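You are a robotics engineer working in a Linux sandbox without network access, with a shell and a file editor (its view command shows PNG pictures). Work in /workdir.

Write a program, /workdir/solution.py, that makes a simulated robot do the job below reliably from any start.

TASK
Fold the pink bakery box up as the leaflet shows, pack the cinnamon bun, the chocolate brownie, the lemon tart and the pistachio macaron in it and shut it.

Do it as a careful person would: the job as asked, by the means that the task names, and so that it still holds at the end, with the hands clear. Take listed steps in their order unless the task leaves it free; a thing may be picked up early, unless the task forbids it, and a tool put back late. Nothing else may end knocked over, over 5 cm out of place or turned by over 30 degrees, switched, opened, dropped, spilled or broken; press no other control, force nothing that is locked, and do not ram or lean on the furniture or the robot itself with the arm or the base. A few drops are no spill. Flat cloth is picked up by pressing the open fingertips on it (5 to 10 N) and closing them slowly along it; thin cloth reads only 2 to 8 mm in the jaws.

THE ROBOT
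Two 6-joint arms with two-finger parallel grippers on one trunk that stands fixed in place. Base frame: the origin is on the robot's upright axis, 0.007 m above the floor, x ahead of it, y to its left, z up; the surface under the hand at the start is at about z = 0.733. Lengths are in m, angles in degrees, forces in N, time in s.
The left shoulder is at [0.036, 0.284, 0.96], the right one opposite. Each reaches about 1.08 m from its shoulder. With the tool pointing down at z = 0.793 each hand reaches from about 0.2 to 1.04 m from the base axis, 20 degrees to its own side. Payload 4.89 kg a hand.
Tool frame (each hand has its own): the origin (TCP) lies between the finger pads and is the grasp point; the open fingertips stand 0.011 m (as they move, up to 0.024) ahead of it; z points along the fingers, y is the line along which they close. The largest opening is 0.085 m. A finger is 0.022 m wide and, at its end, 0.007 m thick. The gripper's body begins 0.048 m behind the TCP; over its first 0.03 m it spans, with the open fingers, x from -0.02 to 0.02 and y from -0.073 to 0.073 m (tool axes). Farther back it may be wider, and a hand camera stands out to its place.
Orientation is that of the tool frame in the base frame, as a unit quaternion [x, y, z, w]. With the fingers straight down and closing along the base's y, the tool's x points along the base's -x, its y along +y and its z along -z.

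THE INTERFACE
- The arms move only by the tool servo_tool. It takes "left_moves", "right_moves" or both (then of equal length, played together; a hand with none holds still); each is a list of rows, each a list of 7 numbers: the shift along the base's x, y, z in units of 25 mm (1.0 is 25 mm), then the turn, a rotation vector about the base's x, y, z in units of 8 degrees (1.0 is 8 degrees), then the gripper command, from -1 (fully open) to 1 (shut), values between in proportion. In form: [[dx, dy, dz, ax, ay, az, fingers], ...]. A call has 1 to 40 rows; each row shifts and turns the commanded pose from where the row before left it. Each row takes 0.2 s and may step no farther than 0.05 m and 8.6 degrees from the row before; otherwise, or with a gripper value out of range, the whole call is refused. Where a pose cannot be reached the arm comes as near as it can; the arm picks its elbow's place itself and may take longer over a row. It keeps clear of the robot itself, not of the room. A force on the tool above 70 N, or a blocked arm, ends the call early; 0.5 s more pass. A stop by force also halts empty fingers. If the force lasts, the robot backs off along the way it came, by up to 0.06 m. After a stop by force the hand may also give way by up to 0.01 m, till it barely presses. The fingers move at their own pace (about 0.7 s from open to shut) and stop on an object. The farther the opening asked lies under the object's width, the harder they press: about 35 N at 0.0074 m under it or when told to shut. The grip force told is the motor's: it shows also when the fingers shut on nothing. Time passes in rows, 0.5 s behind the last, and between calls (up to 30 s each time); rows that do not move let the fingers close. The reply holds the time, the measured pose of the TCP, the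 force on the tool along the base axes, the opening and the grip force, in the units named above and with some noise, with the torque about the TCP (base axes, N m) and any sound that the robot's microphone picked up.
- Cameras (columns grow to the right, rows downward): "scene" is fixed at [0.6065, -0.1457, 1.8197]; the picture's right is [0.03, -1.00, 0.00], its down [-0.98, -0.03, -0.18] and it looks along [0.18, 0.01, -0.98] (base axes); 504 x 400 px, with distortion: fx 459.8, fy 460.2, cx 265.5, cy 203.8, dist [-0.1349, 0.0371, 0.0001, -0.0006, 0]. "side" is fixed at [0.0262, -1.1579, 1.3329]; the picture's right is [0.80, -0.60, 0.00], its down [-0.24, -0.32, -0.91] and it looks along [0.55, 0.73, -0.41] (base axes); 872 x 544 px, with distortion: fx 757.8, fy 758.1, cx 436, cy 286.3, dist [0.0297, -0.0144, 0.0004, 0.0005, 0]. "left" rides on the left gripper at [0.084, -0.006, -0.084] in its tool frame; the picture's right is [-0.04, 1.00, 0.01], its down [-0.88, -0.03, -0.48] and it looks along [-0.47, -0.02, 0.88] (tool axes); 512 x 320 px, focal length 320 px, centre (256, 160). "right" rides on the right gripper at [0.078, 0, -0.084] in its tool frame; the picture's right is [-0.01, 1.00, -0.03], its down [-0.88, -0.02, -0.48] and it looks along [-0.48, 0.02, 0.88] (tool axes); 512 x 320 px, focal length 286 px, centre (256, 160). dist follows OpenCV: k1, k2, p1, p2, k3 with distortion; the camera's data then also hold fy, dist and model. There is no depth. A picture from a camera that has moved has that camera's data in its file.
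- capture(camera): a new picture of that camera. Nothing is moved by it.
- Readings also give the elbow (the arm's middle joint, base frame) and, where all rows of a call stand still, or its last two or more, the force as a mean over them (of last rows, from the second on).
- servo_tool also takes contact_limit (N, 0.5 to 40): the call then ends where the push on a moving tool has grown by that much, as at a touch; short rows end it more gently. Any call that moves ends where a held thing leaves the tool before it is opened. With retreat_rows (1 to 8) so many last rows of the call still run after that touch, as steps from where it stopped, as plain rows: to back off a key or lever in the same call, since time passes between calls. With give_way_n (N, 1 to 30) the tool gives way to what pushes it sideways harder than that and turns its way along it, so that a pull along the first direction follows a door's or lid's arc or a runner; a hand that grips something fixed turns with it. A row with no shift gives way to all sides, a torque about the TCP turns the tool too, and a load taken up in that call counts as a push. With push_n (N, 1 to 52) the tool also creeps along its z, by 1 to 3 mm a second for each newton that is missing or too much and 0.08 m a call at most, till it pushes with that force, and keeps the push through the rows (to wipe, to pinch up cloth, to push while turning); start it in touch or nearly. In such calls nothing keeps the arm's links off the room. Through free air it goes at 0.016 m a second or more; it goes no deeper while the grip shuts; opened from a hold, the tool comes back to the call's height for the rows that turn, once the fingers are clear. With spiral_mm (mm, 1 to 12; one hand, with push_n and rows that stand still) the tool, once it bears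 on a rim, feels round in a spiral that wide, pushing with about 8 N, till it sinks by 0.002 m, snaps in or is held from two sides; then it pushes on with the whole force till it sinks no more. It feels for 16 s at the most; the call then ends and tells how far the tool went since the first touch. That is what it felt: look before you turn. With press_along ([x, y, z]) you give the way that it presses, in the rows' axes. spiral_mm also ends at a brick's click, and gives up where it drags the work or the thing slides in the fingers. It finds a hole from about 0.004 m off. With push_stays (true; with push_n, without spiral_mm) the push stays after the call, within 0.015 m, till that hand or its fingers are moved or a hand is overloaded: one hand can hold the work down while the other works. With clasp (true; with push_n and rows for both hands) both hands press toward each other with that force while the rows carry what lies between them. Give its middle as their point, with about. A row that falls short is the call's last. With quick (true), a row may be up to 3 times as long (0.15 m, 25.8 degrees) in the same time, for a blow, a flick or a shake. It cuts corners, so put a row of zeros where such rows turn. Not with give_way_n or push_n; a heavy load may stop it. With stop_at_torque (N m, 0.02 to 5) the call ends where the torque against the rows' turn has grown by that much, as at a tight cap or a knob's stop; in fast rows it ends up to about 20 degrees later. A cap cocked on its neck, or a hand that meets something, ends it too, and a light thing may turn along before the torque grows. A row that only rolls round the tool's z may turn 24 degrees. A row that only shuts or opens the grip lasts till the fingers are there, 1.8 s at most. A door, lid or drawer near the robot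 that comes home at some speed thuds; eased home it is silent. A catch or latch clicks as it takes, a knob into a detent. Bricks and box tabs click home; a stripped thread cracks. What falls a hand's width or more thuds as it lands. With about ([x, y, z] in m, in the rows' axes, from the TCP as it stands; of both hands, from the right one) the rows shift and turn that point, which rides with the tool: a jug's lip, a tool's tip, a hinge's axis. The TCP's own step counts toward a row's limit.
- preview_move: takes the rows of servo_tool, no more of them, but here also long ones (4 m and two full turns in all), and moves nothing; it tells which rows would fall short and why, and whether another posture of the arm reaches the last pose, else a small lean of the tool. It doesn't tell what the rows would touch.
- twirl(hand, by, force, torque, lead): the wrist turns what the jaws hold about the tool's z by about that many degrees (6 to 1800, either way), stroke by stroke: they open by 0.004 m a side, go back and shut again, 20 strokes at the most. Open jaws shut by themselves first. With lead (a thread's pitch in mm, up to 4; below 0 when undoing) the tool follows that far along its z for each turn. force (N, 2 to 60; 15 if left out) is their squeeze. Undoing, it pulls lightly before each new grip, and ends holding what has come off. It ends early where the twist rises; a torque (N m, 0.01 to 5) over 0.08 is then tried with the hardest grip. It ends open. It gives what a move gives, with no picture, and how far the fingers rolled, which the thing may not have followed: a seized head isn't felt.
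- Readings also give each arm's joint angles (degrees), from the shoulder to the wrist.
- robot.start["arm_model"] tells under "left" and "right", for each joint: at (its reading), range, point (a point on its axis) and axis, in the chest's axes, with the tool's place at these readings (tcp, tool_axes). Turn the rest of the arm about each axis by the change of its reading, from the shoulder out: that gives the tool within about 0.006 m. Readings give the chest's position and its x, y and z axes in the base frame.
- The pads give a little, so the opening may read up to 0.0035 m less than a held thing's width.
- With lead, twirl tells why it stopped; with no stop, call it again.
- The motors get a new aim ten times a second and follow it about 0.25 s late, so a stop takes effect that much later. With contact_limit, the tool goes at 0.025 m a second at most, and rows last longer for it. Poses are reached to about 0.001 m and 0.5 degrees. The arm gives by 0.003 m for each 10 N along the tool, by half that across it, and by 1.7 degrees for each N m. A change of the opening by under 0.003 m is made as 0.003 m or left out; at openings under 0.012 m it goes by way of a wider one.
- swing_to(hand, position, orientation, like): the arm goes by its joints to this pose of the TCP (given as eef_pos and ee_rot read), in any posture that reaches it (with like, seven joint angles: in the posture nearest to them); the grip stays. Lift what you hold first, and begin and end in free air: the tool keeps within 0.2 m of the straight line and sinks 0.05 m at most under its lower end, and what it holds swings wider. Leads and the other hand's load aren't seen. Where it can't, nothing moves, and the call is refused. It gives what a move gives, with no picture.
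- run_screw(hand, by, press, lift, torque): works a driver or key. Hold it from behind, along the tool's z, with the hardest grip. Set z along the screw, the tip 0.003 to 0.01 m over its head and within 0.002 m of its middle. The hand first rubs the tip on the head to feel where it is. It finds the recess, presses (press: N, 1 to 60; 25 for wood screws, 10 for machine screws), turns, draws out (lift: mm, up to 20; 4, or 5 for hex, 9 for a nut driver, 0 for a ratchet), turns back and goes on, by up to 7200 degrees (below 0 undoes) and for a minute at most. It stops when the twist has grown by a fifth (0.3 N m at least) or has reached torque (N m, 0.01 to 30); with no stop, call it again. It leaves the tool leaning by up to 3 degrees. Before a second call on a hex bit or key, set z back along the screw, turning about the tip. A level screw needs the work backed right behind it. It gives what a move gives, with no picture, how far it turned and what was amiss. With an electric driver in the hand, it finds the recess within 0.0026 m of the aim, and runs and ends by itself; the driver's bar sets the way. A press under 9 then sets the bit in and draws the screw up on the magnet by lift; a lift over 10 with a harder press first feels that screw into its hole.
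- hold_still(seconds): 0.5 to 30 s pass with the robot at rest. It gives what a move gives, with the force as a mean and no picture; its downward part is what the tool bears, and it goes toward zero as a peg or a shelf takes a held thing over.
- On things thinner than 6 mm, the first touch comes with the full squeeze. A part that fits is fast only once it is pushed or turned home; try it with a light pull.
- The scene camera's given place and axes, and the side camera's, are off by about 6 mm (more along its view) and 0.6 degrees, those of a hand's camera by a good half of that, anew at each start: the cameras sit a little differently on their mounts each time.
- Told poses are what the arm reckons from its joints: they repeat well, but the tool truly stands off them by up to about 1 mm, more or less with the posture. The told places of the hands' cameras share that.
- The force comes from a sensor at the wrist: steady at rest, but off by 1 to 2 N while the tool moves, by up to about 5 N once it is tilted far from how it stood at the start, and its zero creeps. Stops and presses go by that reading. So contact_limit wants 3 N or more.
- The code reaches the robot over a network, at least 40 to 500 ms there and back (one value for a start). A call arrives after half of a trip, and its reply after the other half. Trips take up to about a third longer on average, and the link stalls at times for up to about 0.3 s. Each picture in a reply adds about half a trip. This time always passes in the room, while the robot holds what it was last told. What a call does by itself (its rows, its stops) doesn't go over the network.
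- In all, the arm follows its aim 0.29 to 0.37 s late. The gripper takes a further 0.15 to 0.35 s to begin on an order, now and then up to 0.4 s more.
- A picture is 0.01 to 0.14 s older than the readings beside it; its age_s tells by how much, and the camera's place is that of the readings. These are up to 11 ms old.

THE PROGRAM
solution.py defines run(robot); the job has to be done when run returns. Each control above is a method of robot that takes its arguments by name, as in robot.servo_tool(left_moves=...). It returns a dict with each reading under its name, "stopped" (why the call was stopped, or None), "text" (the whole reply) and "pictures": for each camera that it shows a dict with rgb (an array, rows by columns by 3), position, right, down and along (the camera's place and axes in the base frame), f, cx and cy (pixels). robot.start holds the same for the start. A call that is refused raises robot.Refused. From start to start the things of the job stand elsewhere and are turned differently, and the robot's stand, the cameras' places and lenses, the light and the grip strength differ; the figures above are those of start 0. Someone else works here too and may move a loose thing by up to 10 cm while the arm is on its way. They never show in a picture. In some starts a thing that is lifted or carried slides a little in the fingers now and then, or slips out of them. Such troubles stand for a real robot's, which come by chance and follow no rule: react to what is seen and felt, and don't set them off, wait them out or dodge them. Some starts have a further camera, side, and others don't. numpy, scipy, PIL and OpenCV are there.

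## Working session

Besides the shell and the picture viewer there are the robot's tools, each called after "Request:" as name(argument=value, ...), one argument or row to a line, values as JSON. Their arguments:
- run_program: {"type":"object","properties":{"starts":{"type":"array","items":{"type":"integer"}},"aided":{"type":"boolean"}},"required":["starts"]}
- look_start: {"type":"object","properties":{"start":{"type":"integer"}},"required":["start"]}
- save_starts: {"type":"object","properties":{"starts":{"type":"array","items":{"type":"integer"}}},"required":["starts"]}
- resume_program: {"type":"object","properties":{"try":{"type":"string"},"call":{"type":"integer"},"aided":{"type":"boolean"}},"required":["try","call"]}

Start 0 reads:
clock: 0.0
left_eef_pos: [0.5712, 0.1953, 1.0573]
left_ee_rot: [0.0, 1.0, 0.0, 0.0]
left_wrist_force: [0.0, 0.0, 0.0]
left_ft_torque: [0.0, 0.0, 0.0]
left_finger_gap: 0.0851
left_finger_force: 0.0
left_joint angles: [9.8, 7.9, 0.0, 94.1, 102.1, 90.0, 9.9]
left_elbow: [0.117, 0.403, 1.3808]
right_eef_pos: [0.6514, -0.2811, 0.9985]
right_ee_rot: [0.0, 1.0, 0.0, 0.0]
right_wrist_force: [0.0, 0.0, 0.0]
right_ft_torque: [0.0, 0.0, 0.0]
right_finger_gap: 0.0851
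right_finger_force: 0.1
right_joint angles: [0.5, 16.6, 0.0, 92.2, 108.9, 90.0, 0.5]
right_elbow: [0.1819, -0.4119, 1.367]
chest position: [0.0, 0.0002, 0.9599]
chest axes: [[1.0, -0.0004, 0.0], [0.0004, 1.0, 0.0], [0.0, 0.0, 1.0]]
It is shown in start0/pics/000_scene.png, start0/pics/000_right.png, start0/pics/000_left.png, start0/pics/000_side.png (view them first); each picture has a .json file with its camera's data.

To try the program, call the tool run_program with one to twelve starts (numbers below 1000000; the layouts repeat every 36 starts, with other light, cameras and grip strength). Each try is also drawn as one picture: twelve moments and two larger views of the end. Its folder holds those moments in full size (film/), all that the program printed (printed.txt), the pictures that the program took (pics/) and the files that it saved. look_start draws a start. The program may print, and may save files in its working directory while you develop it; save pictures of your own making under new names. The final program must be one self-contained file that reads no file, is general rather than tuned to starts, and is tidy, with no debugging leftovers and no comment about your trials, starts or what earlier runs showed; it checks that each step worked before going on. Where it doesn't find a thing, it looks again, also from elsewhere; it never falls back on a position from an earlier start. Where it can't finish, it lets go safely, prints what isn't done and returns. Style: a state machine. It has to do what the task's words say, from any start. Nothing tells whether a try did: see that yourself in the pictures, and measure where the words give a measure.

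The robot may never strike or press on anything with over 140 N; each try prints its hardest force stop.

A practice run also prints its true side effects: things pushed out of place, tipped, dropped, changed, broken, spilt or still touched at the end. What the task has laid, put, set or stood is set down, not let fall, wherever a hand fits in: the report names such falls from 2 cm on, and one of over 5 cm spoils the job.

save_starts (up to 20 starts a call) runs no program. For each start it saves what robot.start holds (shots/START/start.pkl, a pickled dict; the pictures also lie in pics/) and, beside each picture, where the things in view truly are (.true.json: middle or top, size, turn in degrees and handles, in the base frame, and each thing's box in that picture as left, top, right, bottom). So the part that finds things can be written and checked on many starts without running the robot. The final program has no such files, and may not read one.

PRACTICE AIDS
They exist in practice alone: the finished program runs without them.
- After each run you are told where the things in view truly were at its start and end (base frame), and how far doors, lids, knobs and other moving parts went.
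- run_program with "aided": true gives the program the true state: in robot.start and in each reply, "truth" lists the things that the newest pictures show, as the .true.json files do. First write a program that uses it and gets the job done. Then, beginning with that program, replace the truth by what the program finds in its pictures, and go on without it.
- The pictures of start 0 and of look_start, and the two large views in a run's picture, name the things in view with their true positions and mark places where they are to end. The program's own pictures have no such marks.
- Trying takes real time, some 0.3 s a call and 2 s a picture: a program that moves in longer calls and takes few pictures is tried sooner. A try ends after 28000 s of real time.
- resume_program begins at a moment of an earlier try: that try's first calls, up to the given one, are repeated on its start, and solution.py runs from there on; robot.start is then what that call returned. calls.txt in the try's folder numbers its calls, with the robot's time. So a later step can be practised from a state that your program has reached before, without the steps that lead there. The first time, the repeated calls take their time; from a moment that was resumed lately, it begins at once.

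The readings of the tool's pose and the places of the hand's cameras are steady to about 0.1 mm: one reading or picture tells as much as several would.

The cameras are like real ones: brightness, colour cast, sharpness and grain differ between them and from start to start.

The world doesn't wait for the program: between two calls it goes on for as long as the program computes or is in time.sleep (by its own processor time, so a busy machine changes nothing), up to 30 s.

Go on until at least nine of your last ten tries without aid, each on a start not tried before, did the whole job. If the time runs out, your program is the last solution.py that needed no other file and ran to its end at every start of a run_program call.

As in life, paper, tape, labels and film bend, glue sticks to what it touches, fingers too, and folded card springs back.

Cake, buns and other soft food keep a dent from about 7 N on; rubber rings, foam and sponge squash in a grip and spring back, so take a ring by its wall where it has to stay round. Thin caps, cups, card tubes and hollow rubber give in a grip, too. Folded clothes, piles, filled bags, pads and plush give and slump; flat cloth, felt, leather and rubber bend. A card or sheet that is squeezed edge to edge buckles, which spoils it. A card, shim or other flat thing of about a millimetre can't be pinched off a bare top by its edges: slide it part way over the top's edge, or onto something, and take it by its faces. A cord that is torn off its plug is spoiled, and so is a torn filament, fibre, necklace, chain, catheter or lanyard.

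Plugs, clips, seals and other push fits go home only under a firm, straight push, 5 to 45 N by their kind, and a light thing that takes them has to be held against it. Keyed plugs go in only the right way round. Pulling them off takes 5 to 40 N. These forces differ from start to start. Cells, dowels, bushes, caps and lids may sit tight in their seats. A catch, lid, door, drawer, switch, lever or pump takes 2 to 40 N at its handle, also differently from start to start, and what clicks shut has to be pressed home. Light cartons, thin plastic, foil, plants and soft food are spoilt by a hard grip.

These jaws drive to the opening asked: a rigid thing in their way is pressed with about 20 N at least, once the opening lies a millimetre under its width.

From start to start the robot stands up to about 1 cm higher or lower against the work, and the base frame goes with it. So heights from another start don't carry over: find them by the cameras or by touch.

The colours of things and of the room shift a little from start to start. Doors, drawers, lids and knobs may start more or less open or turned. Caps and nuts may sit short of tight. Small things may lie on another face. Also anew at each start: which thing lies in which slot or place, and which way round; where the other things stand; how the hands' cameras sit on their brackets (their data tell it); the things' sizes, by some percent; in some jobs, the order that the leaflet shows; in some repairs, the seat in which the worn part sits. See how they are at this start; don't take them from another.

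```bash
cd /workdir; ls -laR . | head -50; cat start0/pics/*.json; nproc; free -g; python3 -V; pip list 2>/dev/null
```

```text
.:
total 16
drwxr-xr-x  4 agent agent 4096 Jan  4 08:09 .
drwxr-xr-x 22 root  root  4096 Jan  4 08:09 ..
drwxr-xr-x  2 agent agent 4096 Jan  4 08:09 pics
drwxr-xr-x  3 agent agent 4096 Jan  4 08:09 start0

./pics:
total 8
drwxr-xr-x 2 agent agent 4096 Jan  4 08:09 .
drwxr-xr-x 4 agent agent 4096 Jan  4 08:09 ..

./start0:
total 12
drwxr-xr-x 3 agent agent 4096 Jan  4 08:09 .
drwxr-xr-x 4 agent agent 4096 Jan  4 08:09 ..
drwxr-xr-x 2 agent agent 4096 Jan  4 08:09 pics

./start0/pics:
total 1424
drwxr-xr-x 2 agent agent   4096 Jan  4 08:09 .
drwxr-xr-x 3 agent agent   4096 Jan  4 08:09 ..
-rw-r--r-- 1 agent agent    199 Jan  1  1970 000_left.json
-rw-r--r-- 1 agent agent 238717 Jan  1  1970 000_left.png
-rw-r--r-- 1 agent agent    199 Jan  1  1970 000_right.json
-rw-r--r-- 1 agent agent 235195 Jan  1  1970 000_right.png
-rw-r--r-- 1 agent agent    277 Jan  1  1970 000_scene.json
-rw-r--r-- 1 agent agent 263668 Jan  1  1970 000_scene.png
-rw-r--r-- 1 agent agent    276 Jan  1  1970 000_side.json
-rw-r--r-- 1 agent agent 684509 Jan  1  1970 000_side.png
{"position": [0.488, 0.1894, 1.1402], "right": [0.0403, 0.9992, -0.0055], "down": [0.8798, -0.0329, 0.4741], "along": [0.4736, -0.0239, -0.8804], "f": 320.5, "cx": 256.0, "cy": 160.0, "age_s": 0.088}{"position": [0.5729, -0.2809, 1.0822], "right": [0.0134, 0.9995, 0.0273], "down": [0.8788, -0.0248, 0.4764], "along": [0.4769, 0.0176, -0.8788], "f": 285.7, "cx": 256.0, "cy": 160.0, "age_s": 0.084}{"position": [0.6065, -0.1457, 1.8197], "right": [0.0279, -0.9996, 0.0], "down": [-0.9834, -0.0274, -0.1792], "along": [0.1791, 0.005, -0.9838], "f": 459.8, "cx": 265.5, "cy": 203.8, "fy": 460.2, "dist": [-0.1349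, 0.0371, 0.0001, -0.0006, 0], "model": "radial", "age_s": 0.068}{"position": [0.0262, -1.1579, 1.3329], "right": [0.8015, -0.598, 0.0], "down": [-0.2423, -0.3248, -0.9142], "along": [0.5467, 0.7327, -0.4053], "f": 757.8, "cx": 436.0, "cy": 286.3, "fy": 758.1, "dist": [0.0297, -0.0144, 0.0004, 0.0005, 0], "model": "radial", "age_s": 0.073}2
               total        used        free      shared  buff/cache   available
Mem:               3           0           3           0           0           3
Swap:              0           0           0
Python 3.13.15
```

View /workdir/start0/pics/000_scene.png

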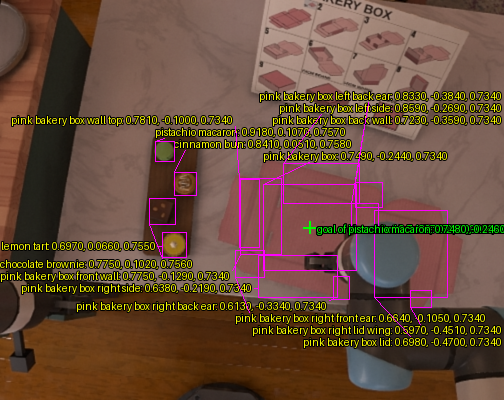

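View /workdir/start0/pics/000_side.png

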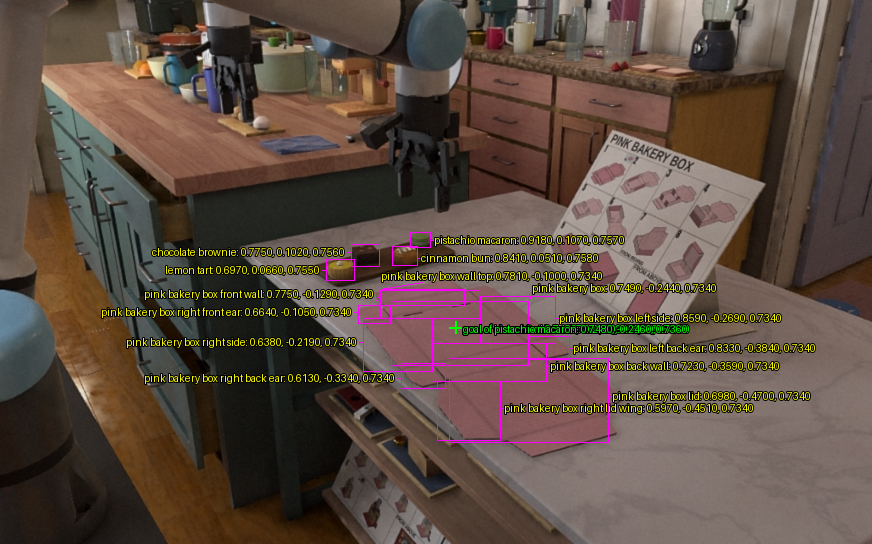

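View /workdir/start0/pics/000_left.png

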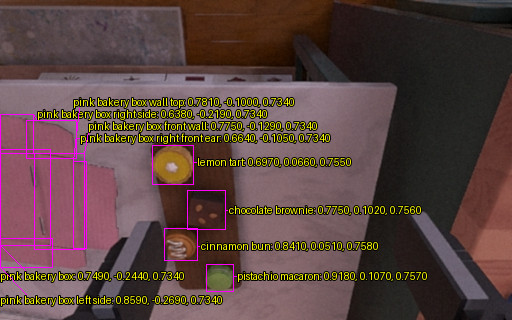

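View /workdir/start0/pics/000_right.png

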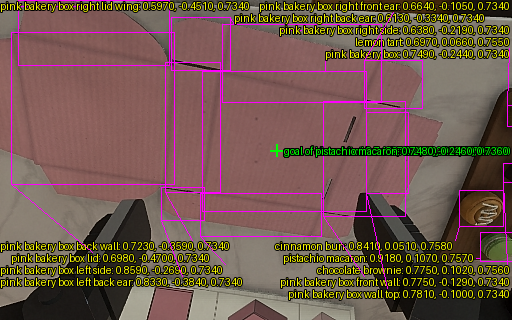

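Request:
save_starts(
  starts=[0,1,2,3,4,5,6,7,8,9,10,11,12,13,14,15,16,17,18,19],
)

```text
shots/0: start.pkl, pics/000_scene.true.json, pics/000_right.true.json, pics/000_left.true.json, pics/000_side.true.json
shots/1: start.pkl, pics/000_scene.true.json, pics/000_right.true.json, pics/000_left.true.json, pics/000_side.true.json
shots/2: start.pkl, pics/000_scene.true.json, pics/000_right.true.json, pics/000_left.true.json, pics/000_side.true.json
shots/3: start.pkl, pics/000_scene.true.json, pics/000_right.true.json, pics/000_left.true.json, pics/000_side.true.json
shots/4: start.pkl, pics/000_scene.true.json, pics/000_right.true.json, pics/000_left.true.json, pics/000_side.true.json
shots/5: start.pkl, pics/000_scene.true.json, pics/000_right.true.json, pics/000_left.true.json, pics/000_side.true.json
shots/6: start.pkl, pics/000_scene.true.json, pics/000_right.true.json, pics/000_left.true.json, pics/000_side.true.json
shots/7: start.pkl, pics/000_scene.true.json, pics/000_right.true.json, pics/000_left.true.json, pics/000_side.true.json
shots/8: start.pkl, pics/000_scene.true.json, pics/000_right.true.json, pics/000_left.true.json, pics/000_side.true.json
shots/9: start.pkl, pics/000_scene.true.json, pics/000_right.true.json, pics/000_left.true.json, pics/000_side.true.json
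shots/10: start.pkl, pics/000_scene.true.json, pics/000_right.true.json, pics/000_left.true.json, pics/000_side.true.json
shots/11: start.pkl, pics/000_scene.true.json, pics/000_right.true.json, pics/000_left.true.json, pics/000_side.true.json
shots/12: start.pkl, pics/000_scene.true.json, pics/000_right.true.json, pics/000_left.true.json, pics/000_side.true.json
shots/13: start.pkl, pics/000_scene.true.json, pics/000_right.true.json, pics/000_left.true.json, pics/000_side.true.json
shots/14: start.pkl, pics/000_scene.true.json, pics/000_right.true.json, pics/000_left.true.json, pics/000_side.true.json
shots/15: start.pkl, pics/000_scene.true.json, pics/000_right.true.json, pics/000_left.true.json, pics/000_side.true.json
shots/16: start.pkl, pics/000_scene.true.json, pics/000_right.true.json, pics/000_left.true.json, pics/000_side.true.json
shots/17: start.pkl, pics/000_scene.true.json, pics/000_right.true.json, pics/000_left.true.json, pics/000_side.true.json
shots/18: start.pkl, pics/000_scene.true.json, pics/000_right.true.json, pics/000_left.true.json, pics/000_side.true.json
shots/19: start.pkl, pics/000_scene.true.json, pics/000_right.true.json, pics/000_left.true.json, pics/000_side.true.json
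```

Request:
save_starts(
  starts=[20,21,22,23,24,25,26,27,28,29,30,31,32,33,34,35],
)

```text
shots/20: start.pkl, pics/000_scene.true.json, pics/000_right.true.json, pics/000_left.true.json, pics/000_side.true.json
shots/21: start.pkl, pics/000_scene.true.json, pics/000_right.true.json, pics/000_left.true.json, pics/000_side.true.json
shots/22: start.pkl, pics/000_scene.true.json, pics/000_right.true.json, pics/000_left.true.json, pics/000_side.true.json
shots/23: start.pkl, pics/000_scene.true.json, pics/000_right.true.json, pics/000_left.true.json, pics/000_side.true.json
shots/24: start.pkl, pics/000_scene.true.json, pics/000_right.true.json, pics/000_left.true.json, pics/000_side.true.json
shots/25: start.pkl, pics/000_scene.true.json, pics/000_right.true.json, pics/000_left.true.json, pics/000_side.true.json
shots/26: start.pkl, pics/000_scene.true.json, pics/000_right.true.json, pics/000_left.true.json, pics/000_side.true.json
shots/27: start.pkl, pics/000_scene.true.json, pics/000_right.true.json, pics/000_left.true.json, pics/000_side.true.json
shots/28: start.pkl, pics/000_scene.true.json, pics/000_right.true.json, pics/000_left.true.json, pics/000_side.true.json
shots/29: start.pkl, pics/000_scene.true.json, pics/000_right.true.json, pics/000_left.true.json, pics/000_side.true.json
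shots/30: start.pkl, pics/000_scene.true.json, pics/000_right.true.json, pics/000_left.true.json, pics/000_side.true.json
shots/31: start.pkl, pics/000_scene.true.json, pics/000_right.true.json, pics/000_left.true.json, pics/000_side.true.json
shots/32: start.pkl, pics/000_scene.true.json, pics/000_right.true.json, pics/000_left.true.json, pics/000_side.true.json
shots/33: start.pkl, pics/000_scene.true.json, pics/000_right.true.json, pics/000_left.true.json, pics/000_side.true.json
shots/34: start.pkl, pics/000_scene.true.json, pics/000_right.true.json, pics/000_left.true.json, pics/000_side.true.json
shots/35: start.pkl, pics/000_scene.true.json, pics/000_right.true.json, pics/000_left.true.json, pics/000_side.true.json
```

```bash
cd /workdir; ls -la shots/0 shots/0/pics; cat shots/0/pics/000_scene.true.json; echo; cat shots/0/pics/000_right.true.json; python3 -c "
import pickle
d=pickle.load(open('shots/0/start.pkl','rb'))
for k,v in d.items():
    if k!='pictures': print(k,v)
for k,v in d['pictures'].items(): print(k,{a:(b if a!='rgb' else b.shape) for a,b in v.items()})
import cv2,scipy,numpy;print(cv2.__version__,scipy.__version__,numpy.__version__)
import matplotlib
"
```

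```text
shots/0:
total 2960
drwxr-xr-x  3 agent agent    4096 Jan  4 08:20 .
drwxr-xr-x 38 agent agent    4096 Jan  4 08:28 ..
drwxr-xr-x  2 agent agent    4096 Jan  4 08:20 pics
-rw-r--r--  1 agent agent 3016198 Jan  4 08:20 start.pkl

shots/0/pics:
total 1380
drwxr-xr-x 2 agent agent   4096 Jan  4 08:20 .
drwxr-xr-x 3 agent agent   4096 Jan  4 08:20 ..
-rw-r--r-- 1 agent agent    199 Jan  1  1970 000_left.json
-rw-r--r-- 1 agent agent 228513 Jan  1  1970 000_left.png
-rw-r--r-- 1 agent agent   3205 Jan  1  1970 000_left.true.json
-rw-r--r-- 1 agent agent    199 Jan  1  1970 000_right.json
-rw-r--r-- 1 agent agent 216748 Jan  1  1970 000_right.png
-rw-r--r-- 1 agent agent   3353 Jan  1  1970 000_right.true.json
-rw-r--r-- 1 agent agent    277 Jan  1  1970 000_scene.json
-rw-r--r-- 1 agent agent 239599 Jan  1  1970 000_scene.png
-rw-r--r-- 1 agent agent   3365 Jan  1  1970 000_scene.true.json
-rw-r--r-- 1 agent agent    276 Jan  1  1970 000_side.json
-rw-r--r-- 1 agent agent 681757 Jan  1  1970 000_side.png
-rw-r--r-- 1 agent agent   3365 Jan  1  1970 000_side.true.json
{"time_s": 0.0, "things": [{"name": "pink bakery box", "centre": [0.749, -0.244, 0.734], "size": [0.173, 0.183, 0.003], "yaw": 167.0, "tilt": 0, "foot_top_z": [0.733, 0.736], "box": [263, 184, 356, 270]}, {"name": "cinnamon bun", "centre": [0.841, 0.051, 0.758], "size": [0.053, 0.052, 0.029], "yaw": -176.0, "tilt": 0, "foot_top_z": [0.744, 0.773], "box": [174, 172, 196, 195]}, {"name": "pink bakery box inside", "top": [0.748, -0.246, 0.736], "size": [0.146, 0.146], "yaw": 167.0}, {"name": "chocolate brownie", "centre": [0.775, 0.102, 0.756], "size": [0.048, 0.048, 0.025], "yaw": -14.0, "tilt": 0, "foot_top_z": [0.744, 0.769], "box": [149, 198, 175, 224]}, {"name": "lemon tart", "centre": [0.697, 0.066, 0.755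], "size": [0.054, 0.053, 0.023], "yaw": -113.0, "tilt": 0, "foot_top_z": [0.744, 0.767], "box": [162, 232, 186, 257]}, {"name": "pistachio macaron", "centre": [0.918, 0.107, 0.757], "size": [0.044, 0.043, 0.026], "yaw": 52.0, "tilt": 0, "foot_top_z": [0.744, 0.77], "box": [155, 141, 174, 161]}, {"name": "pink bakery box right side", "centre": [0.638, -0.219, 0.734], "moves": "turns", "axis": [0.22, 0.98, 0.0], "pivot": [0.664, -0.225, 0.734], "now": 0.0, "shut_open": [90.0, 0.0], "box": [258, 255, 337, 297]}, {"name": "pink bakery box right back ear", "centre": [0.613, -0.334, 0.734], "handles": [[0.612, -0.357, 0.734]], "moves": "turns", "axis": [-0.98, 0.22, 0.0], "pivot": [0.618, -0.305, 0.734], "now": 0.0, "shut_open": [90.0, 0.0], "box": [333, 276, 349, 299]}, {"name": "pink bakery box back wall", "centre": [0.723, -0.359, 0.734], "moves": "turns", "axis": [-0.98, 0.22, 0.0], "pivot": [0.729, -0.333, 0.734], "now": -0.0, "shut_open": [90.0, 0.0], "box": [351, 203, 378, 226]}, {"name": "pink bakery box right front ear", "centre": [0.664, -0.105, 0.734], "handles": [[0.673, -0.083, 0.734]], "moves": "turns", "axis": [0.98, -0.22, 0.0], "pivot": [0.657, -0.133, 0.734], "now": -0.0, "shut_open": [90.0, 0.0], "box": [235, 250, 264, 277]}, {"name": "pink bakery box right lid wing", "centre": [0.597, -0.451, 0.734], "handles": [[0.578, -0.459, 0.734]], "moves": "turns", "axis": [0.22, 0.98, 0.0], "pivot": [0.618, -0.452, 0.734], "now": 0.0, "shut_open": [90.0, 0.0], "box": [410, 290, 431, 307]}, {"name": "pink bakery box lid", "centre": [0.698, -0.47, 0.734], "moves": "turns", "axis": [-0.98, 0.22, 0.0], "pivot": [0.717, -0.385, 0.734], "now": 0.0, "shut_open": [90.0, 0.0], "box": [374, 210, 447, 297]}, {"name": "pink bakery box front wall", "centre": [0.775, -0.129, 0.734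], "moves": "turns", "axis": [0.98, -0.22, 0.0], "pivot": [0.769, -0.155, 0.734], "now": -0.0, "shut_open": [90.0, 0.0], "box": [240, 178, 281, 254]}, {"name": "pink bakery box left side", "centre": [0.859, -0.269, 0.734], "moves": "turns", "axis": [-0.22, -0.98, 0.0], "pivot": [0.833, -0.263, 0.734], "now": 0.0, "shut_open": [90.0, 0.0], "box": [283, 163, 359, 203]}, {"name": "pink bakery box left back ear", "centre": [0.833, -0.384, 0.734], "handles": [[0.818, -0.403, 0.734]], "moves": "turns", "axis": [-0.98, 0.22, 0.0], "pivot": [0.84, -0.355, 0.734], "now": 0.0, "shut_open": [90.0, 0.0], "box": [355, 182, 382, 207]}, {"name": "pink bakery box wall top", "centre": [0.781, -0.1, 0.734], "moves": "turns", "axis": [0.98, -0.22, 0.0], "pivot": [0.78, -0.103, 0.734], "now": -0.0, "shut_open": [90.0, 0.0], "box": [239, 179, 259, 247]}]}
{"time_s": 0.0, "things": [{"name": "pink bakery box", "centre": [0.749, -0.244, 0.734], "size": [0.173, 0.183, 0.003], "yaw": 167.0, "tilt": 0, "foot_top_z": [0.733, 0.736], "box": [202, 71, 366, 211]}, {"name": "cinnamon bun", "centre": [0.841, 0.051, 0.758], "size": [0.053, 0.052, 0.029], "yaw": -176.0, "tilt": 0, "foot_top_z": [0.744, 0.773], "box": [459, 190, 503, 226]}, {"name": "pink bakery box inside", "top": [0.748, -0.246, 0.736], "size": [0.146, 0.146], "yaw": 167.0}, {"name": "chocolate brownie", "centre": [0.775, 0.102, 0.756], "size": [0.048, 0.048, 0.025], "yaw": -14.0, "tilt": 0, "foot_top_z": [0.744, 0.769], "box": [503, 163, 512, 182]}, {"name": "lemon tart", "centre": [0.697, 0.066, 0.755], "size": [0.054, 0.053, 0.023], "yaw": -113.0, "tilt": 0, "foot_top_z": [0.744, 0.767], "box": [507, 105, 512, 126]}, {"name": "pistachio macaron", "centre": [0.918, 0.107, 0.757], "size": [0.044, 0.043, 0.026], "yaw": 52.0, "tilt": 0,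 "foot_top_z": [0.744, 0.77], "box": [480, 232, 512, 261]}, {"name": "pink bakery box right side", "centre": [0.638, -0.219, 0.734], "moves": "turns", "axis": [0.22, 0.98, 0.0], "pivot": [0.664, -0.225, 0.734], "now": 0.0, "shut_open": [90.0, 0.0], "box": [222, 24, 381, 102]}, {"name": "pink bakery box right back ear", "centre": [0.613, -0.334, 0.734], "handles": [[0.612, -0.357, 0.734]], "moves": "turns", "axis": [-0.98, 0.22, 0.0], "pivot": [0.618, -0.305, 0.734], "now": 0.0, "shut_open": [90.0, 0.0], "box": [171, 17, 230, 70]}, {"name": "pink bakery box back wall", "centre": [0.723, -0.359, 0.734], "moves": "turns", "axis": [-0.98, 0.22, 0.0], "pivot": [0.729, -0.333, 0.734], "now": -0.0, "shut_open": [90.0, 0.0], "box": [165, 62, 220, 192]}, {"name": "pink bakery box right front ear", "centre": [0.664, -0.105, 0.734], "handles": [[0.673, -0.083, 0.734]], "moves": "turns", "axis": [0.98, -0.22, 0.0], "pivot": [0.657, -0.133, 0.734], "now": -0.0, "shut_open": [90.0, 0.0], "box": [364, 60, 422, 108]}, {"name": "pink bakery box right lid wing", "centre": [0.597, -0.451, 0.734], "handles": [[0.578, -0.459, 0.734]], "moves": "turns", "axis": [0.22, 0.98, 0.0], "pivot": [0.618, -0.452, 0.734], "now": 0.0, "shut_open": [90.0, 0.0], "box": [18, 0, 169, 65]}, {"name": "pink bakery box lid", "centre": [0.698, -0.47, 0.734], "moves": "turns", "axis": [-0.98, 0.22, 0.0], "pivot": [0.717, -0.385, 0.734], "now": 0.0, "shut_open": [90.0, 0.0], "box": [11, 32, 174, 184]}, {"name": "pink bakery box front wall", "centre": [0.775, -0.129, 0.734], "moves": "turns", "axis": [0.98, -0.22, 0.0], "pivot": [0.769, -0.155, 0.734], "now": -0.0, "shut_open": [90.0, 0.0], "box": [323, 101, 405, 216]}, {"name": "pink bakery box left side", "centre": [0.859, -0.269, 0.734], "moves": "turns", "axis":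 [-0.22, -0.98, 0.0], "pivot": [0.833, -0.263, 0.734], "now": 0.0, "shut_open": [90.0, 0.0], "box": [200, 193, 321, 236]}, {"name": "pink bakery box left back ear", "centre": [0.833, -0.384, 0.734], "handles": [[0.818, -0.403, 0.734]], "moves": "turns", "axis": [-0.98, 0.22, 0.0], "pivot": [0.84, -0.355, 0.734], "now": 0.0, "shut_open": [90.0, 0.0], "box": [161, 187, 204, 220]}, {"name": "pink bakery box wall top", "centre": [0.781, -0.1, 0.734], "moves": "turns", "axis": [0.98, -0.22, 0.0], "pivot": [0.78, -0.103, 0.734], "now": -0.0, "shut_open": [90.0, 0.0], "box": [366, 112, 408, 193]}]}stopped None
text clock: 0.0
left_eef_pos: [0.5712, 0.1953, 1.0573]
left_ee_rot: [0.0, 1.0, 0.0, 0.0]
left_wrist_force: [0.0, 0.0, 0.0]
left_ft_torque: [0.0, 0.0, 0.0]
left_finger_gap: 0.0851
left_finger_force: 0.0
left_joint angles: [9.8, 7.9, 0.0, 94.1, 102.1, 90.0, 9.9]
left_elbow: [0.117, 0.403, 1.3808]
right_eef_pos: [0.6514, -0.2811, 0.9985]
right_ee_rot: [0.0, 1.0, 0.0, 0.0]
right_wrist_force: [0.0, 0.0, 0.0]
right_ft_torque: [0.0, 0.0, 0.0]
right_finger_gap: 0.0851
right_finger_force: 0.1
right_joint angles: [0.5, 16.6, 0.0, 92.2, 108.9, 90.0, 0.5]
right_elbow: [0.1819, -0.4119, 1.367]
chest position: [0.0, 0.0002, 0.9599]
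chest axes: [[1.0, -0.0004, 0.0], [0.0004, 1.0, 0.0], [0.0, 0.0, 1.0]]
clock 0.0
left_eef_pos [0.5712, 0.1953, 1.0573]
left_ee_rot [0.0, 1.0, 0.0, 0.0]
left_wrist_force [0.0, 0.0, 0.0]
left_ft_torque [0.0, 0.0, 0.0]
left_finger_gap 0.0851
left_finger_force 0.0
left_joint angles [9.8, 7.9, 0.0, 94.1, 102.1, 90.0, 9.9]
left_elbow [0.117, 0.403, 1.3808]
right_eef_pos [0.6514, -0.2811, 0.9985]
right_ee_rot [0.0, 1.0, 0.0, 0.0]
right_wrist_force [0.0, 0.0, 0.0]
right_ft_torque [0.0, 0.0, 0.0]
right_finger_gap 0.0851
right_finger_force 0.1
right_joint angles [0.5, 16.6, 0.0, 92.2, 108.9, 90.0, 0.5]
right_elbow [0.1819, -0.4119, 1.367]
chest position [0.0, 0.0002, 0.9599]
chest axes [[1.0, -0.0004, 0.0], [0.0004, 1.0, 0.0], [0.0, 0.0, 1.0]]
arm_model {'left': {'at': [9.83, 7.91, 0.0, 94.14, 102.08, 89.99, 9.86], 'range': [[-170.0, 170.0], [-95.0, 112.0], [0.0, 0.0], [2.0, 164.0], [-66.0, 273.0], [-170.0, 170.0], [-175.0, 175.0]], 'point': [[0.06, 0.42, 0.0], [0.0365, 0.284, 0.0], [0.0365, 0.284, 0.0], [0.1164, 0.4031, 0.421], [0.4942, 0.3377, 0.3392], [0.4725, 0.2126, 0.3392], [0.5711, 0.1955, 0.2392]], 'axis': [[0.0, 0.0, -1.0], [0.1707, 0.9853, 0.0], [0.0, 0.0, 0.0], [0.1707, 0.9853, 0.0], [-0.1707, -0.9853, 0.0], [0.9853, -0.1707, 0.0006], [-0.0006, 0.0003, 1.0]], 'slides': [False, False, False, False, False, False, False], 'tcp': [0.5712, 0.1954, 0.0972], 'tool_axes': [[-1.0, -0.0007, -0.0006], [-0.0007, 1.0, -0.0003], [0.0006, -0.0003, -1.0]]}, 'right': {'at': [0.5, 16.64, 0.0, 92.2, 108.88, 90.0, 0.51], 'range': [[-170.0, 170.0], [-95.0, 112.0], [0.0, 0.0], [2.0, 164.0], [-66.0, 273.0], [-170.0, 170.0], [-175.0, 175.0]], 'point': [[0.06, -0.42, 0.0], [0.0588, -0.282, 0.0], [0.0588, -0.282, 0.0], [0.1817, -0.4119, 0.4072], [0.5526, -0.4087, 0.2806], [0.5515, -0.2817, 0.2806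], [0.6516, -0.2809, 0.1807]], 'axis': [[0.0, 0.0, 1.0], [-0.0087, 1.0, 0.0], [0.0, 0.0, 0.0], [-0.0087, 1.0, 0.0], [0.0087, -1.0, 0.0], [-1.0, -0.0087, -0.0006], [0.0006, 0.0, -1.0]], 'slides': [False, False, False, False, False, False, False], 'tcp': [0.6517, -0.2808, 0.0386], 'tool_axes': [[-1.0, 0.0002, -0.0006], [0.0002, 1.0, 0.0], [0.0006, 0.0, -1.0]]}}
scene {'position': array([ 0.6065, -0.1457,  1.8197]), 'right': array([ 0.0279, -0.9996,  0.    ]), 'down': array([-0.9834, -0.0274, -0.1792]), 'along': array([ 0.1791,  0.005 , -0.9838]), 'f': 459.8, 'cx': 265.5, 'cy': 203.8, 'fy': 460.2, 'dist': array([-1.349e-01,  3.710e-02,  1.000e-04, -6.000e-04,  0.000e+00]), 'model': 'radial', 'age_s': 0.068, 'rgb': (400, 504, 3)}
right {'position': array([ 0.5729, -0.2809,  1.0822]), 'right': array([0.0134, 0.9995, 0.0273]), 'down': array([ 0.8788, -0.0248,  0.4764]), 'along': array([ 0.4769,  0.0176, -0.8788]), 'f': 285.7, 'cx': 256.0, 'cy': 160.0, 'age_s': 0.084, 'rgb': (320, 512, 3)}
left {'position': array([0.488 , 0.1894, 1.1402]), 'right': array([ 0.0403,  0.9992, -0.0055]), 'down': array([ 0.8798, -0.0329,  0.4741]), 'along': array([ 0.4736, -0.0239, -0.8804]), 'f': 320.5, 'cx': 256.0, 'cy': 160.0, 'age_s': 0.088, 'rgb': (320, 512, 3)}
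side {'position': array([ 0.0262, -1.1579,  1.3329]), 'right': array([ 0.8015, -0.598 ,  0.    ]), 'down': array([-0.2423, -0.3248, -0.9142]), 'along': array([ 0.5467,  0.7327, -0.4053]), 'f': 757.8, 'cx': 436.0, 'cy': 286.3, 'fy': 758.1, 'dist': array([ 0.0297, -0.0144,  0.0004,  0.0005,  0.    ]), 'model': 'radial', 'age_s': 0.073, 'rgb': (544, 872, 3)}
4.12.0 1.16.1 2.3.5Traceback (most recent call last):
  File "<string>", line 8, in <module>
    import matplotlib
ModuleNotFoundError: No module named 'matplotlib'
```

```bash
cd /workdir; mkdir -p v; python3 -c "
import cv2,numpy as np
a=cv2.imread('shots/0/pics/000_scene.png'); cv2.imwrite('v/a.png',cv2.resize(a,None,fx=3,fy=3,interpolation=cv2.INTER_CUBIC))
a=cv2.imread('shots/0/pics/000_right.png'); cv2.imwrite('v/b.png',cv2.resize(a,None,fx=3,fy=3,interpolation=cv2.INTER_CUBIC))
ims=[cv2.resize(cv2.imread(f'shots/{i}/pics/000_scene.png'),(336,267),interpolation=cv2.INTER_AREA) for i in range(36)]
for i,m in enumerate(ims): cv2.putText(m,str(i),(5,20),0,0.7,(0,255,255),2)
cv2.imwrite('v/c.png',np.vstack([np.hstack(ims[6*r:6*r+6]) for r in range(6)]))
"
python3 - <<'E'
import json,pickle
for i in range(36):
    T={}
    for c in ['scene','side','left','right']:
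        for t in json.load(open(f'shots/{i}/pics/000_{c}.true.json'))['things']: T[t['name']]=t
    b=T['pink bakery box']
    d=pickle.load(open(f'shots/{i}/start.pkl','rb'))
    print(i,b['centre'],b['size'],b['yaw'],[T[n]['centre'][:2] for n in ['cinnamon bun','chocolate brownie','lemon tart','pistachio macaron']],[n for n in T if 'box' not in n and n not in ['cinnamon bun','chocolate brownie','lemon tart','pistachio macaron']])
E
```

```text
0 [0.749, -0.244, 0.734] [0.173, 0.183, 0.003] 167.0 [[0.841, 0.051], [0.775, 0.102], [0.697, 0.066], [0.918, 0.107]] []
1 [0.771, -0.294, 0.74] [0.173, 0.183, 0.003] 178.0 [[0.685, 0.028], [0.764, 0.05], [0.859, 0.024], [0.929, 0.051]] ['walnut serving board']
2 [0.803, -0.132, 0.732] [0.173, 0.183, 0.003] -157.0 [[0.731, 0.122], [0.799, 0.188], [0.864, 0.175], [0.938, 0.202]] ['walnut serving board']
3 [0.796, -0.278, 0.742] [0.173, 0.183, 0.003] -177.0 [[0.754, -0.02], [0.804, 0.058], [0.877, 0.039], [0.926, 0.092]] ['dish cloth', 'walnut serving board']
4 [0.781, -0.158, 0.732] [0.173, 0.183, 0.003] -178.0 [[0.725, 0.152], [0.81, 0.18], [0.89, 0.173], [0.963, 0.204]] []
5 [0.773, -0.283, 0.749] [0.173, 0.183, 0.003] 170.0 [[0.734, 0.072], [0.815, 0.092], [0.883, 0.049], [0.951, 0.074]] []
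6 [0.753, -0.085, 0.75] [0.173, 0.183, 0.003] -179.0 [[0.639, 0.193], [0.874, 0.217], [0.802, 0.215], [0.743, 0.247]] ['dish cloth']
7 [0.768, -0.24, 0.739] [0.173, 0.183, 0.003] 178.0 [[0.712, 0.034], [0.854, 0.089], [0.918, 0.153], [0.786, 0.133]] ['dish cloth', 'walnut serving board']
8 [0.777, -0.174, 0.748] [0.173, 0.183, 0.003] 176.0 [[0.703, 0.125], [0.769, 0.133], [0.864, 0.119], [0.929, 0.175]] ['walnut serving board']
9 [0.853, -0.33, 0.734] [0.173, 0.183, 0.003] -179.0 [[0.778, 0.002], [1.006, 0.003], [0.928, -0.004], [0.861, 0.015]] []
10 [0.766, -0.24, 0.749] [0.173, 0.183, 0.003] -172.0 [[1.0, 0.057], [0.795, 0.056], [0.849, 0.101], [0.896, 0.001]] []
11 [0.793, -0.158, 0.75] [0.173, 0.183, 0.003] -174.0 [[0.838, 0.108], [0.772, 0.149], [0.687, 0.128], [0.884, 0.158]] ['dish cloth', 'walnut serving board']
12 [0.81, -0.258, 0.738] [0.173, 0.183, 0.003] 175.0 [[0.719, 0.021], [0.765, 0.064], [0.835, 0.083], [0.891, 0.148]] ['dish cloth', 'walnut serving board']
13 [0.8, -0.003, 0.741] [0.173, 0.183, 0.003] -164.0 [[0.725, 0.315], [0.699, 0.246], [0.815, 0.265], [0.872, 0.332]] ['walnut serving board']
14 [0.773, -0.161, 0.732] [0.173, 0.183, 0.003] 159.0 [[0.962, 0.145], [0.841, 0.166], [0.763, 0.165], [0.887, 0.124]] []
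15 [0.759, -0.264, 0.736] [0.173, 0.183, 0.003] 173.0 [[0.817, 0.0], [0.754, 0.068], [0.681, 0.048], [0.884, 0.04]] []
16 [0.797, -0.192, 0.741] [0.173, 0.183, 0.003] 180.0 [[0.954, 0.101], [0.792, 0.121], [0.726, 0.08], [0.899, 0.06]] ['walnut serving board']
17 [0.758, -0.191, 0.732] [0.173, 0.183, 0.003] 173.0 [[0.622, 0.155], [0.718, 0.156], [0.781, 0.13], [0.853, 0.13]] ['walnut serving board', 'dish cloth']
18 [0.833, -0.083, 0.733] [0.173, 0.183, 0.003] -164.0 [[0.816, 0.256], [0.941, 0.288], [0.754, 0.206], [0.879, 0.211]] ['walnut serving board']
19 [0.804, -0.229, 0.739] [0.173, 0.183, 0.003] 179.0 [[0.738, 0.053], [0.796, 0.09], [0.877, 0.056], [0.913, 0.123]] ['walnut serving board', 'dish cloth']
20 [0.791, -0.335, 0.749] [0.173, 0.183, 0.003] -176.0 [[0.769, -0.044], [0.834, -0.007], [0.902, -0.034], [0.969, -0.007]] []
21 [0.806, -0.193, 0.741] [0.173, 0.183, 0.003] 162.0 [[0.726, 0.078], [0.918, 0.167], [0.84, 0.109], [0.774, 0.151]] []
22 [0.732, -0.444, 0.745] [0.173, 0.183, 0.003] 163.0 [[0.798, -0.075], [0.739, -0.076], [0.845, -0.18], [0.928, -0.181]] ['walnut serving board', 'dish cloth']
23 [0.826, -0.356, 0.736] [0.173, 0.183, 0.003] 167.0 [[0.935, -0.075], [0.878, -0.043], [0.815, -0.073], [1.014, -0.049]] []
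24 [0.782, -0.394, 0.736] [0.173, 0.183, 0.003] 171.0 [[0.796, -0.068], [0.719, -0.12], [0.827, -0.127], [0.929, -0.094]] ['walnut serving board']
25 [0.84, -0.23, 0.741] [0.173, 0.183, 0.003] -178.0 [[0.739, 0.061], [0.886, 0.115], [0.788, 0.115], [0.902, 0.183]] ['walnut serving board']
26 [0.797, -0.155, 0.742] [0.173, 0.183, 0.003] -169.0 [[0.898, 0.186], [0.734, 0.179], [0.83, 0.158], [0.668, 0.118]] ['walnut serving board']
27 [0.76, -0.316, 0.748] [0.173, 0.183, 0.003] 171.0 [[0.913, -0.01], [0.828, -0.007], [0.767, 0.071], [0.677, 0.049]] ['walnut serving board', 'dish cloth']
28 [0.792, -0.009, 0.747] [0.173, 0.183, 0.003] -171.0 [[0.802, 0.385], [0.682, 0.326], [0.752, 0.312], [0.638, 0.249]] ['walnut serving board', 'dish cloth']
29 [0.775, -0.118, 0.744] [0.173, 0.183, 0.003] -173.0 [[0.67, 0.152], [0.736, 0.2], [0.831, 0.196], [0.909, 0.23]] []
30 [0.826, -0.162, 0.75] [0.173, 0.183, 0.003] -170.0 [[0.792, 0.141], [0.869, 0.157], [0.955, 0.093], [1.025, 0.138]] []
31 [0.835, -0.16, 0.751] [0.173, 0.183, 0.003] -174.0 [[0.84, 0.175], [0.763, 0.175], [0.687, 0.133], [0.906, 0.194]] ['walnut serving board']
32 [0.804, -0.297, 0.748] [0.173, 0.183, 0.003] -178.0 [[0.797, 0.006], [0.864, 0.054], [0.949, 0.053], [0.991, 0.099]] ['dish cloth']
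33 [0.825, -0.148, 0.741] [0.173, 0.183, 0.003] -172.0 [[0.67, 0.186], [0.75, 0.207], [0.838, 0.159], [0.92, 0.216]] ['dish cloth', 'walnut serving board', 'arepa press']
34 [0.778, -0.298, 0.736] [0.173, 0.183, 0.003] 175.0 [[1.021, -0.008], [0.796, -0.026], [0.862, 0.013], [0.926, -0.056]] []
35 [0.837, -0.173, 0.747] [0.173, 0.183, 0.003] 180.0 [[0.823, 0.148], [0.754, 0.115], [0.876, 0.104], [0.962, 0.113]] ['walnut serving board']
```

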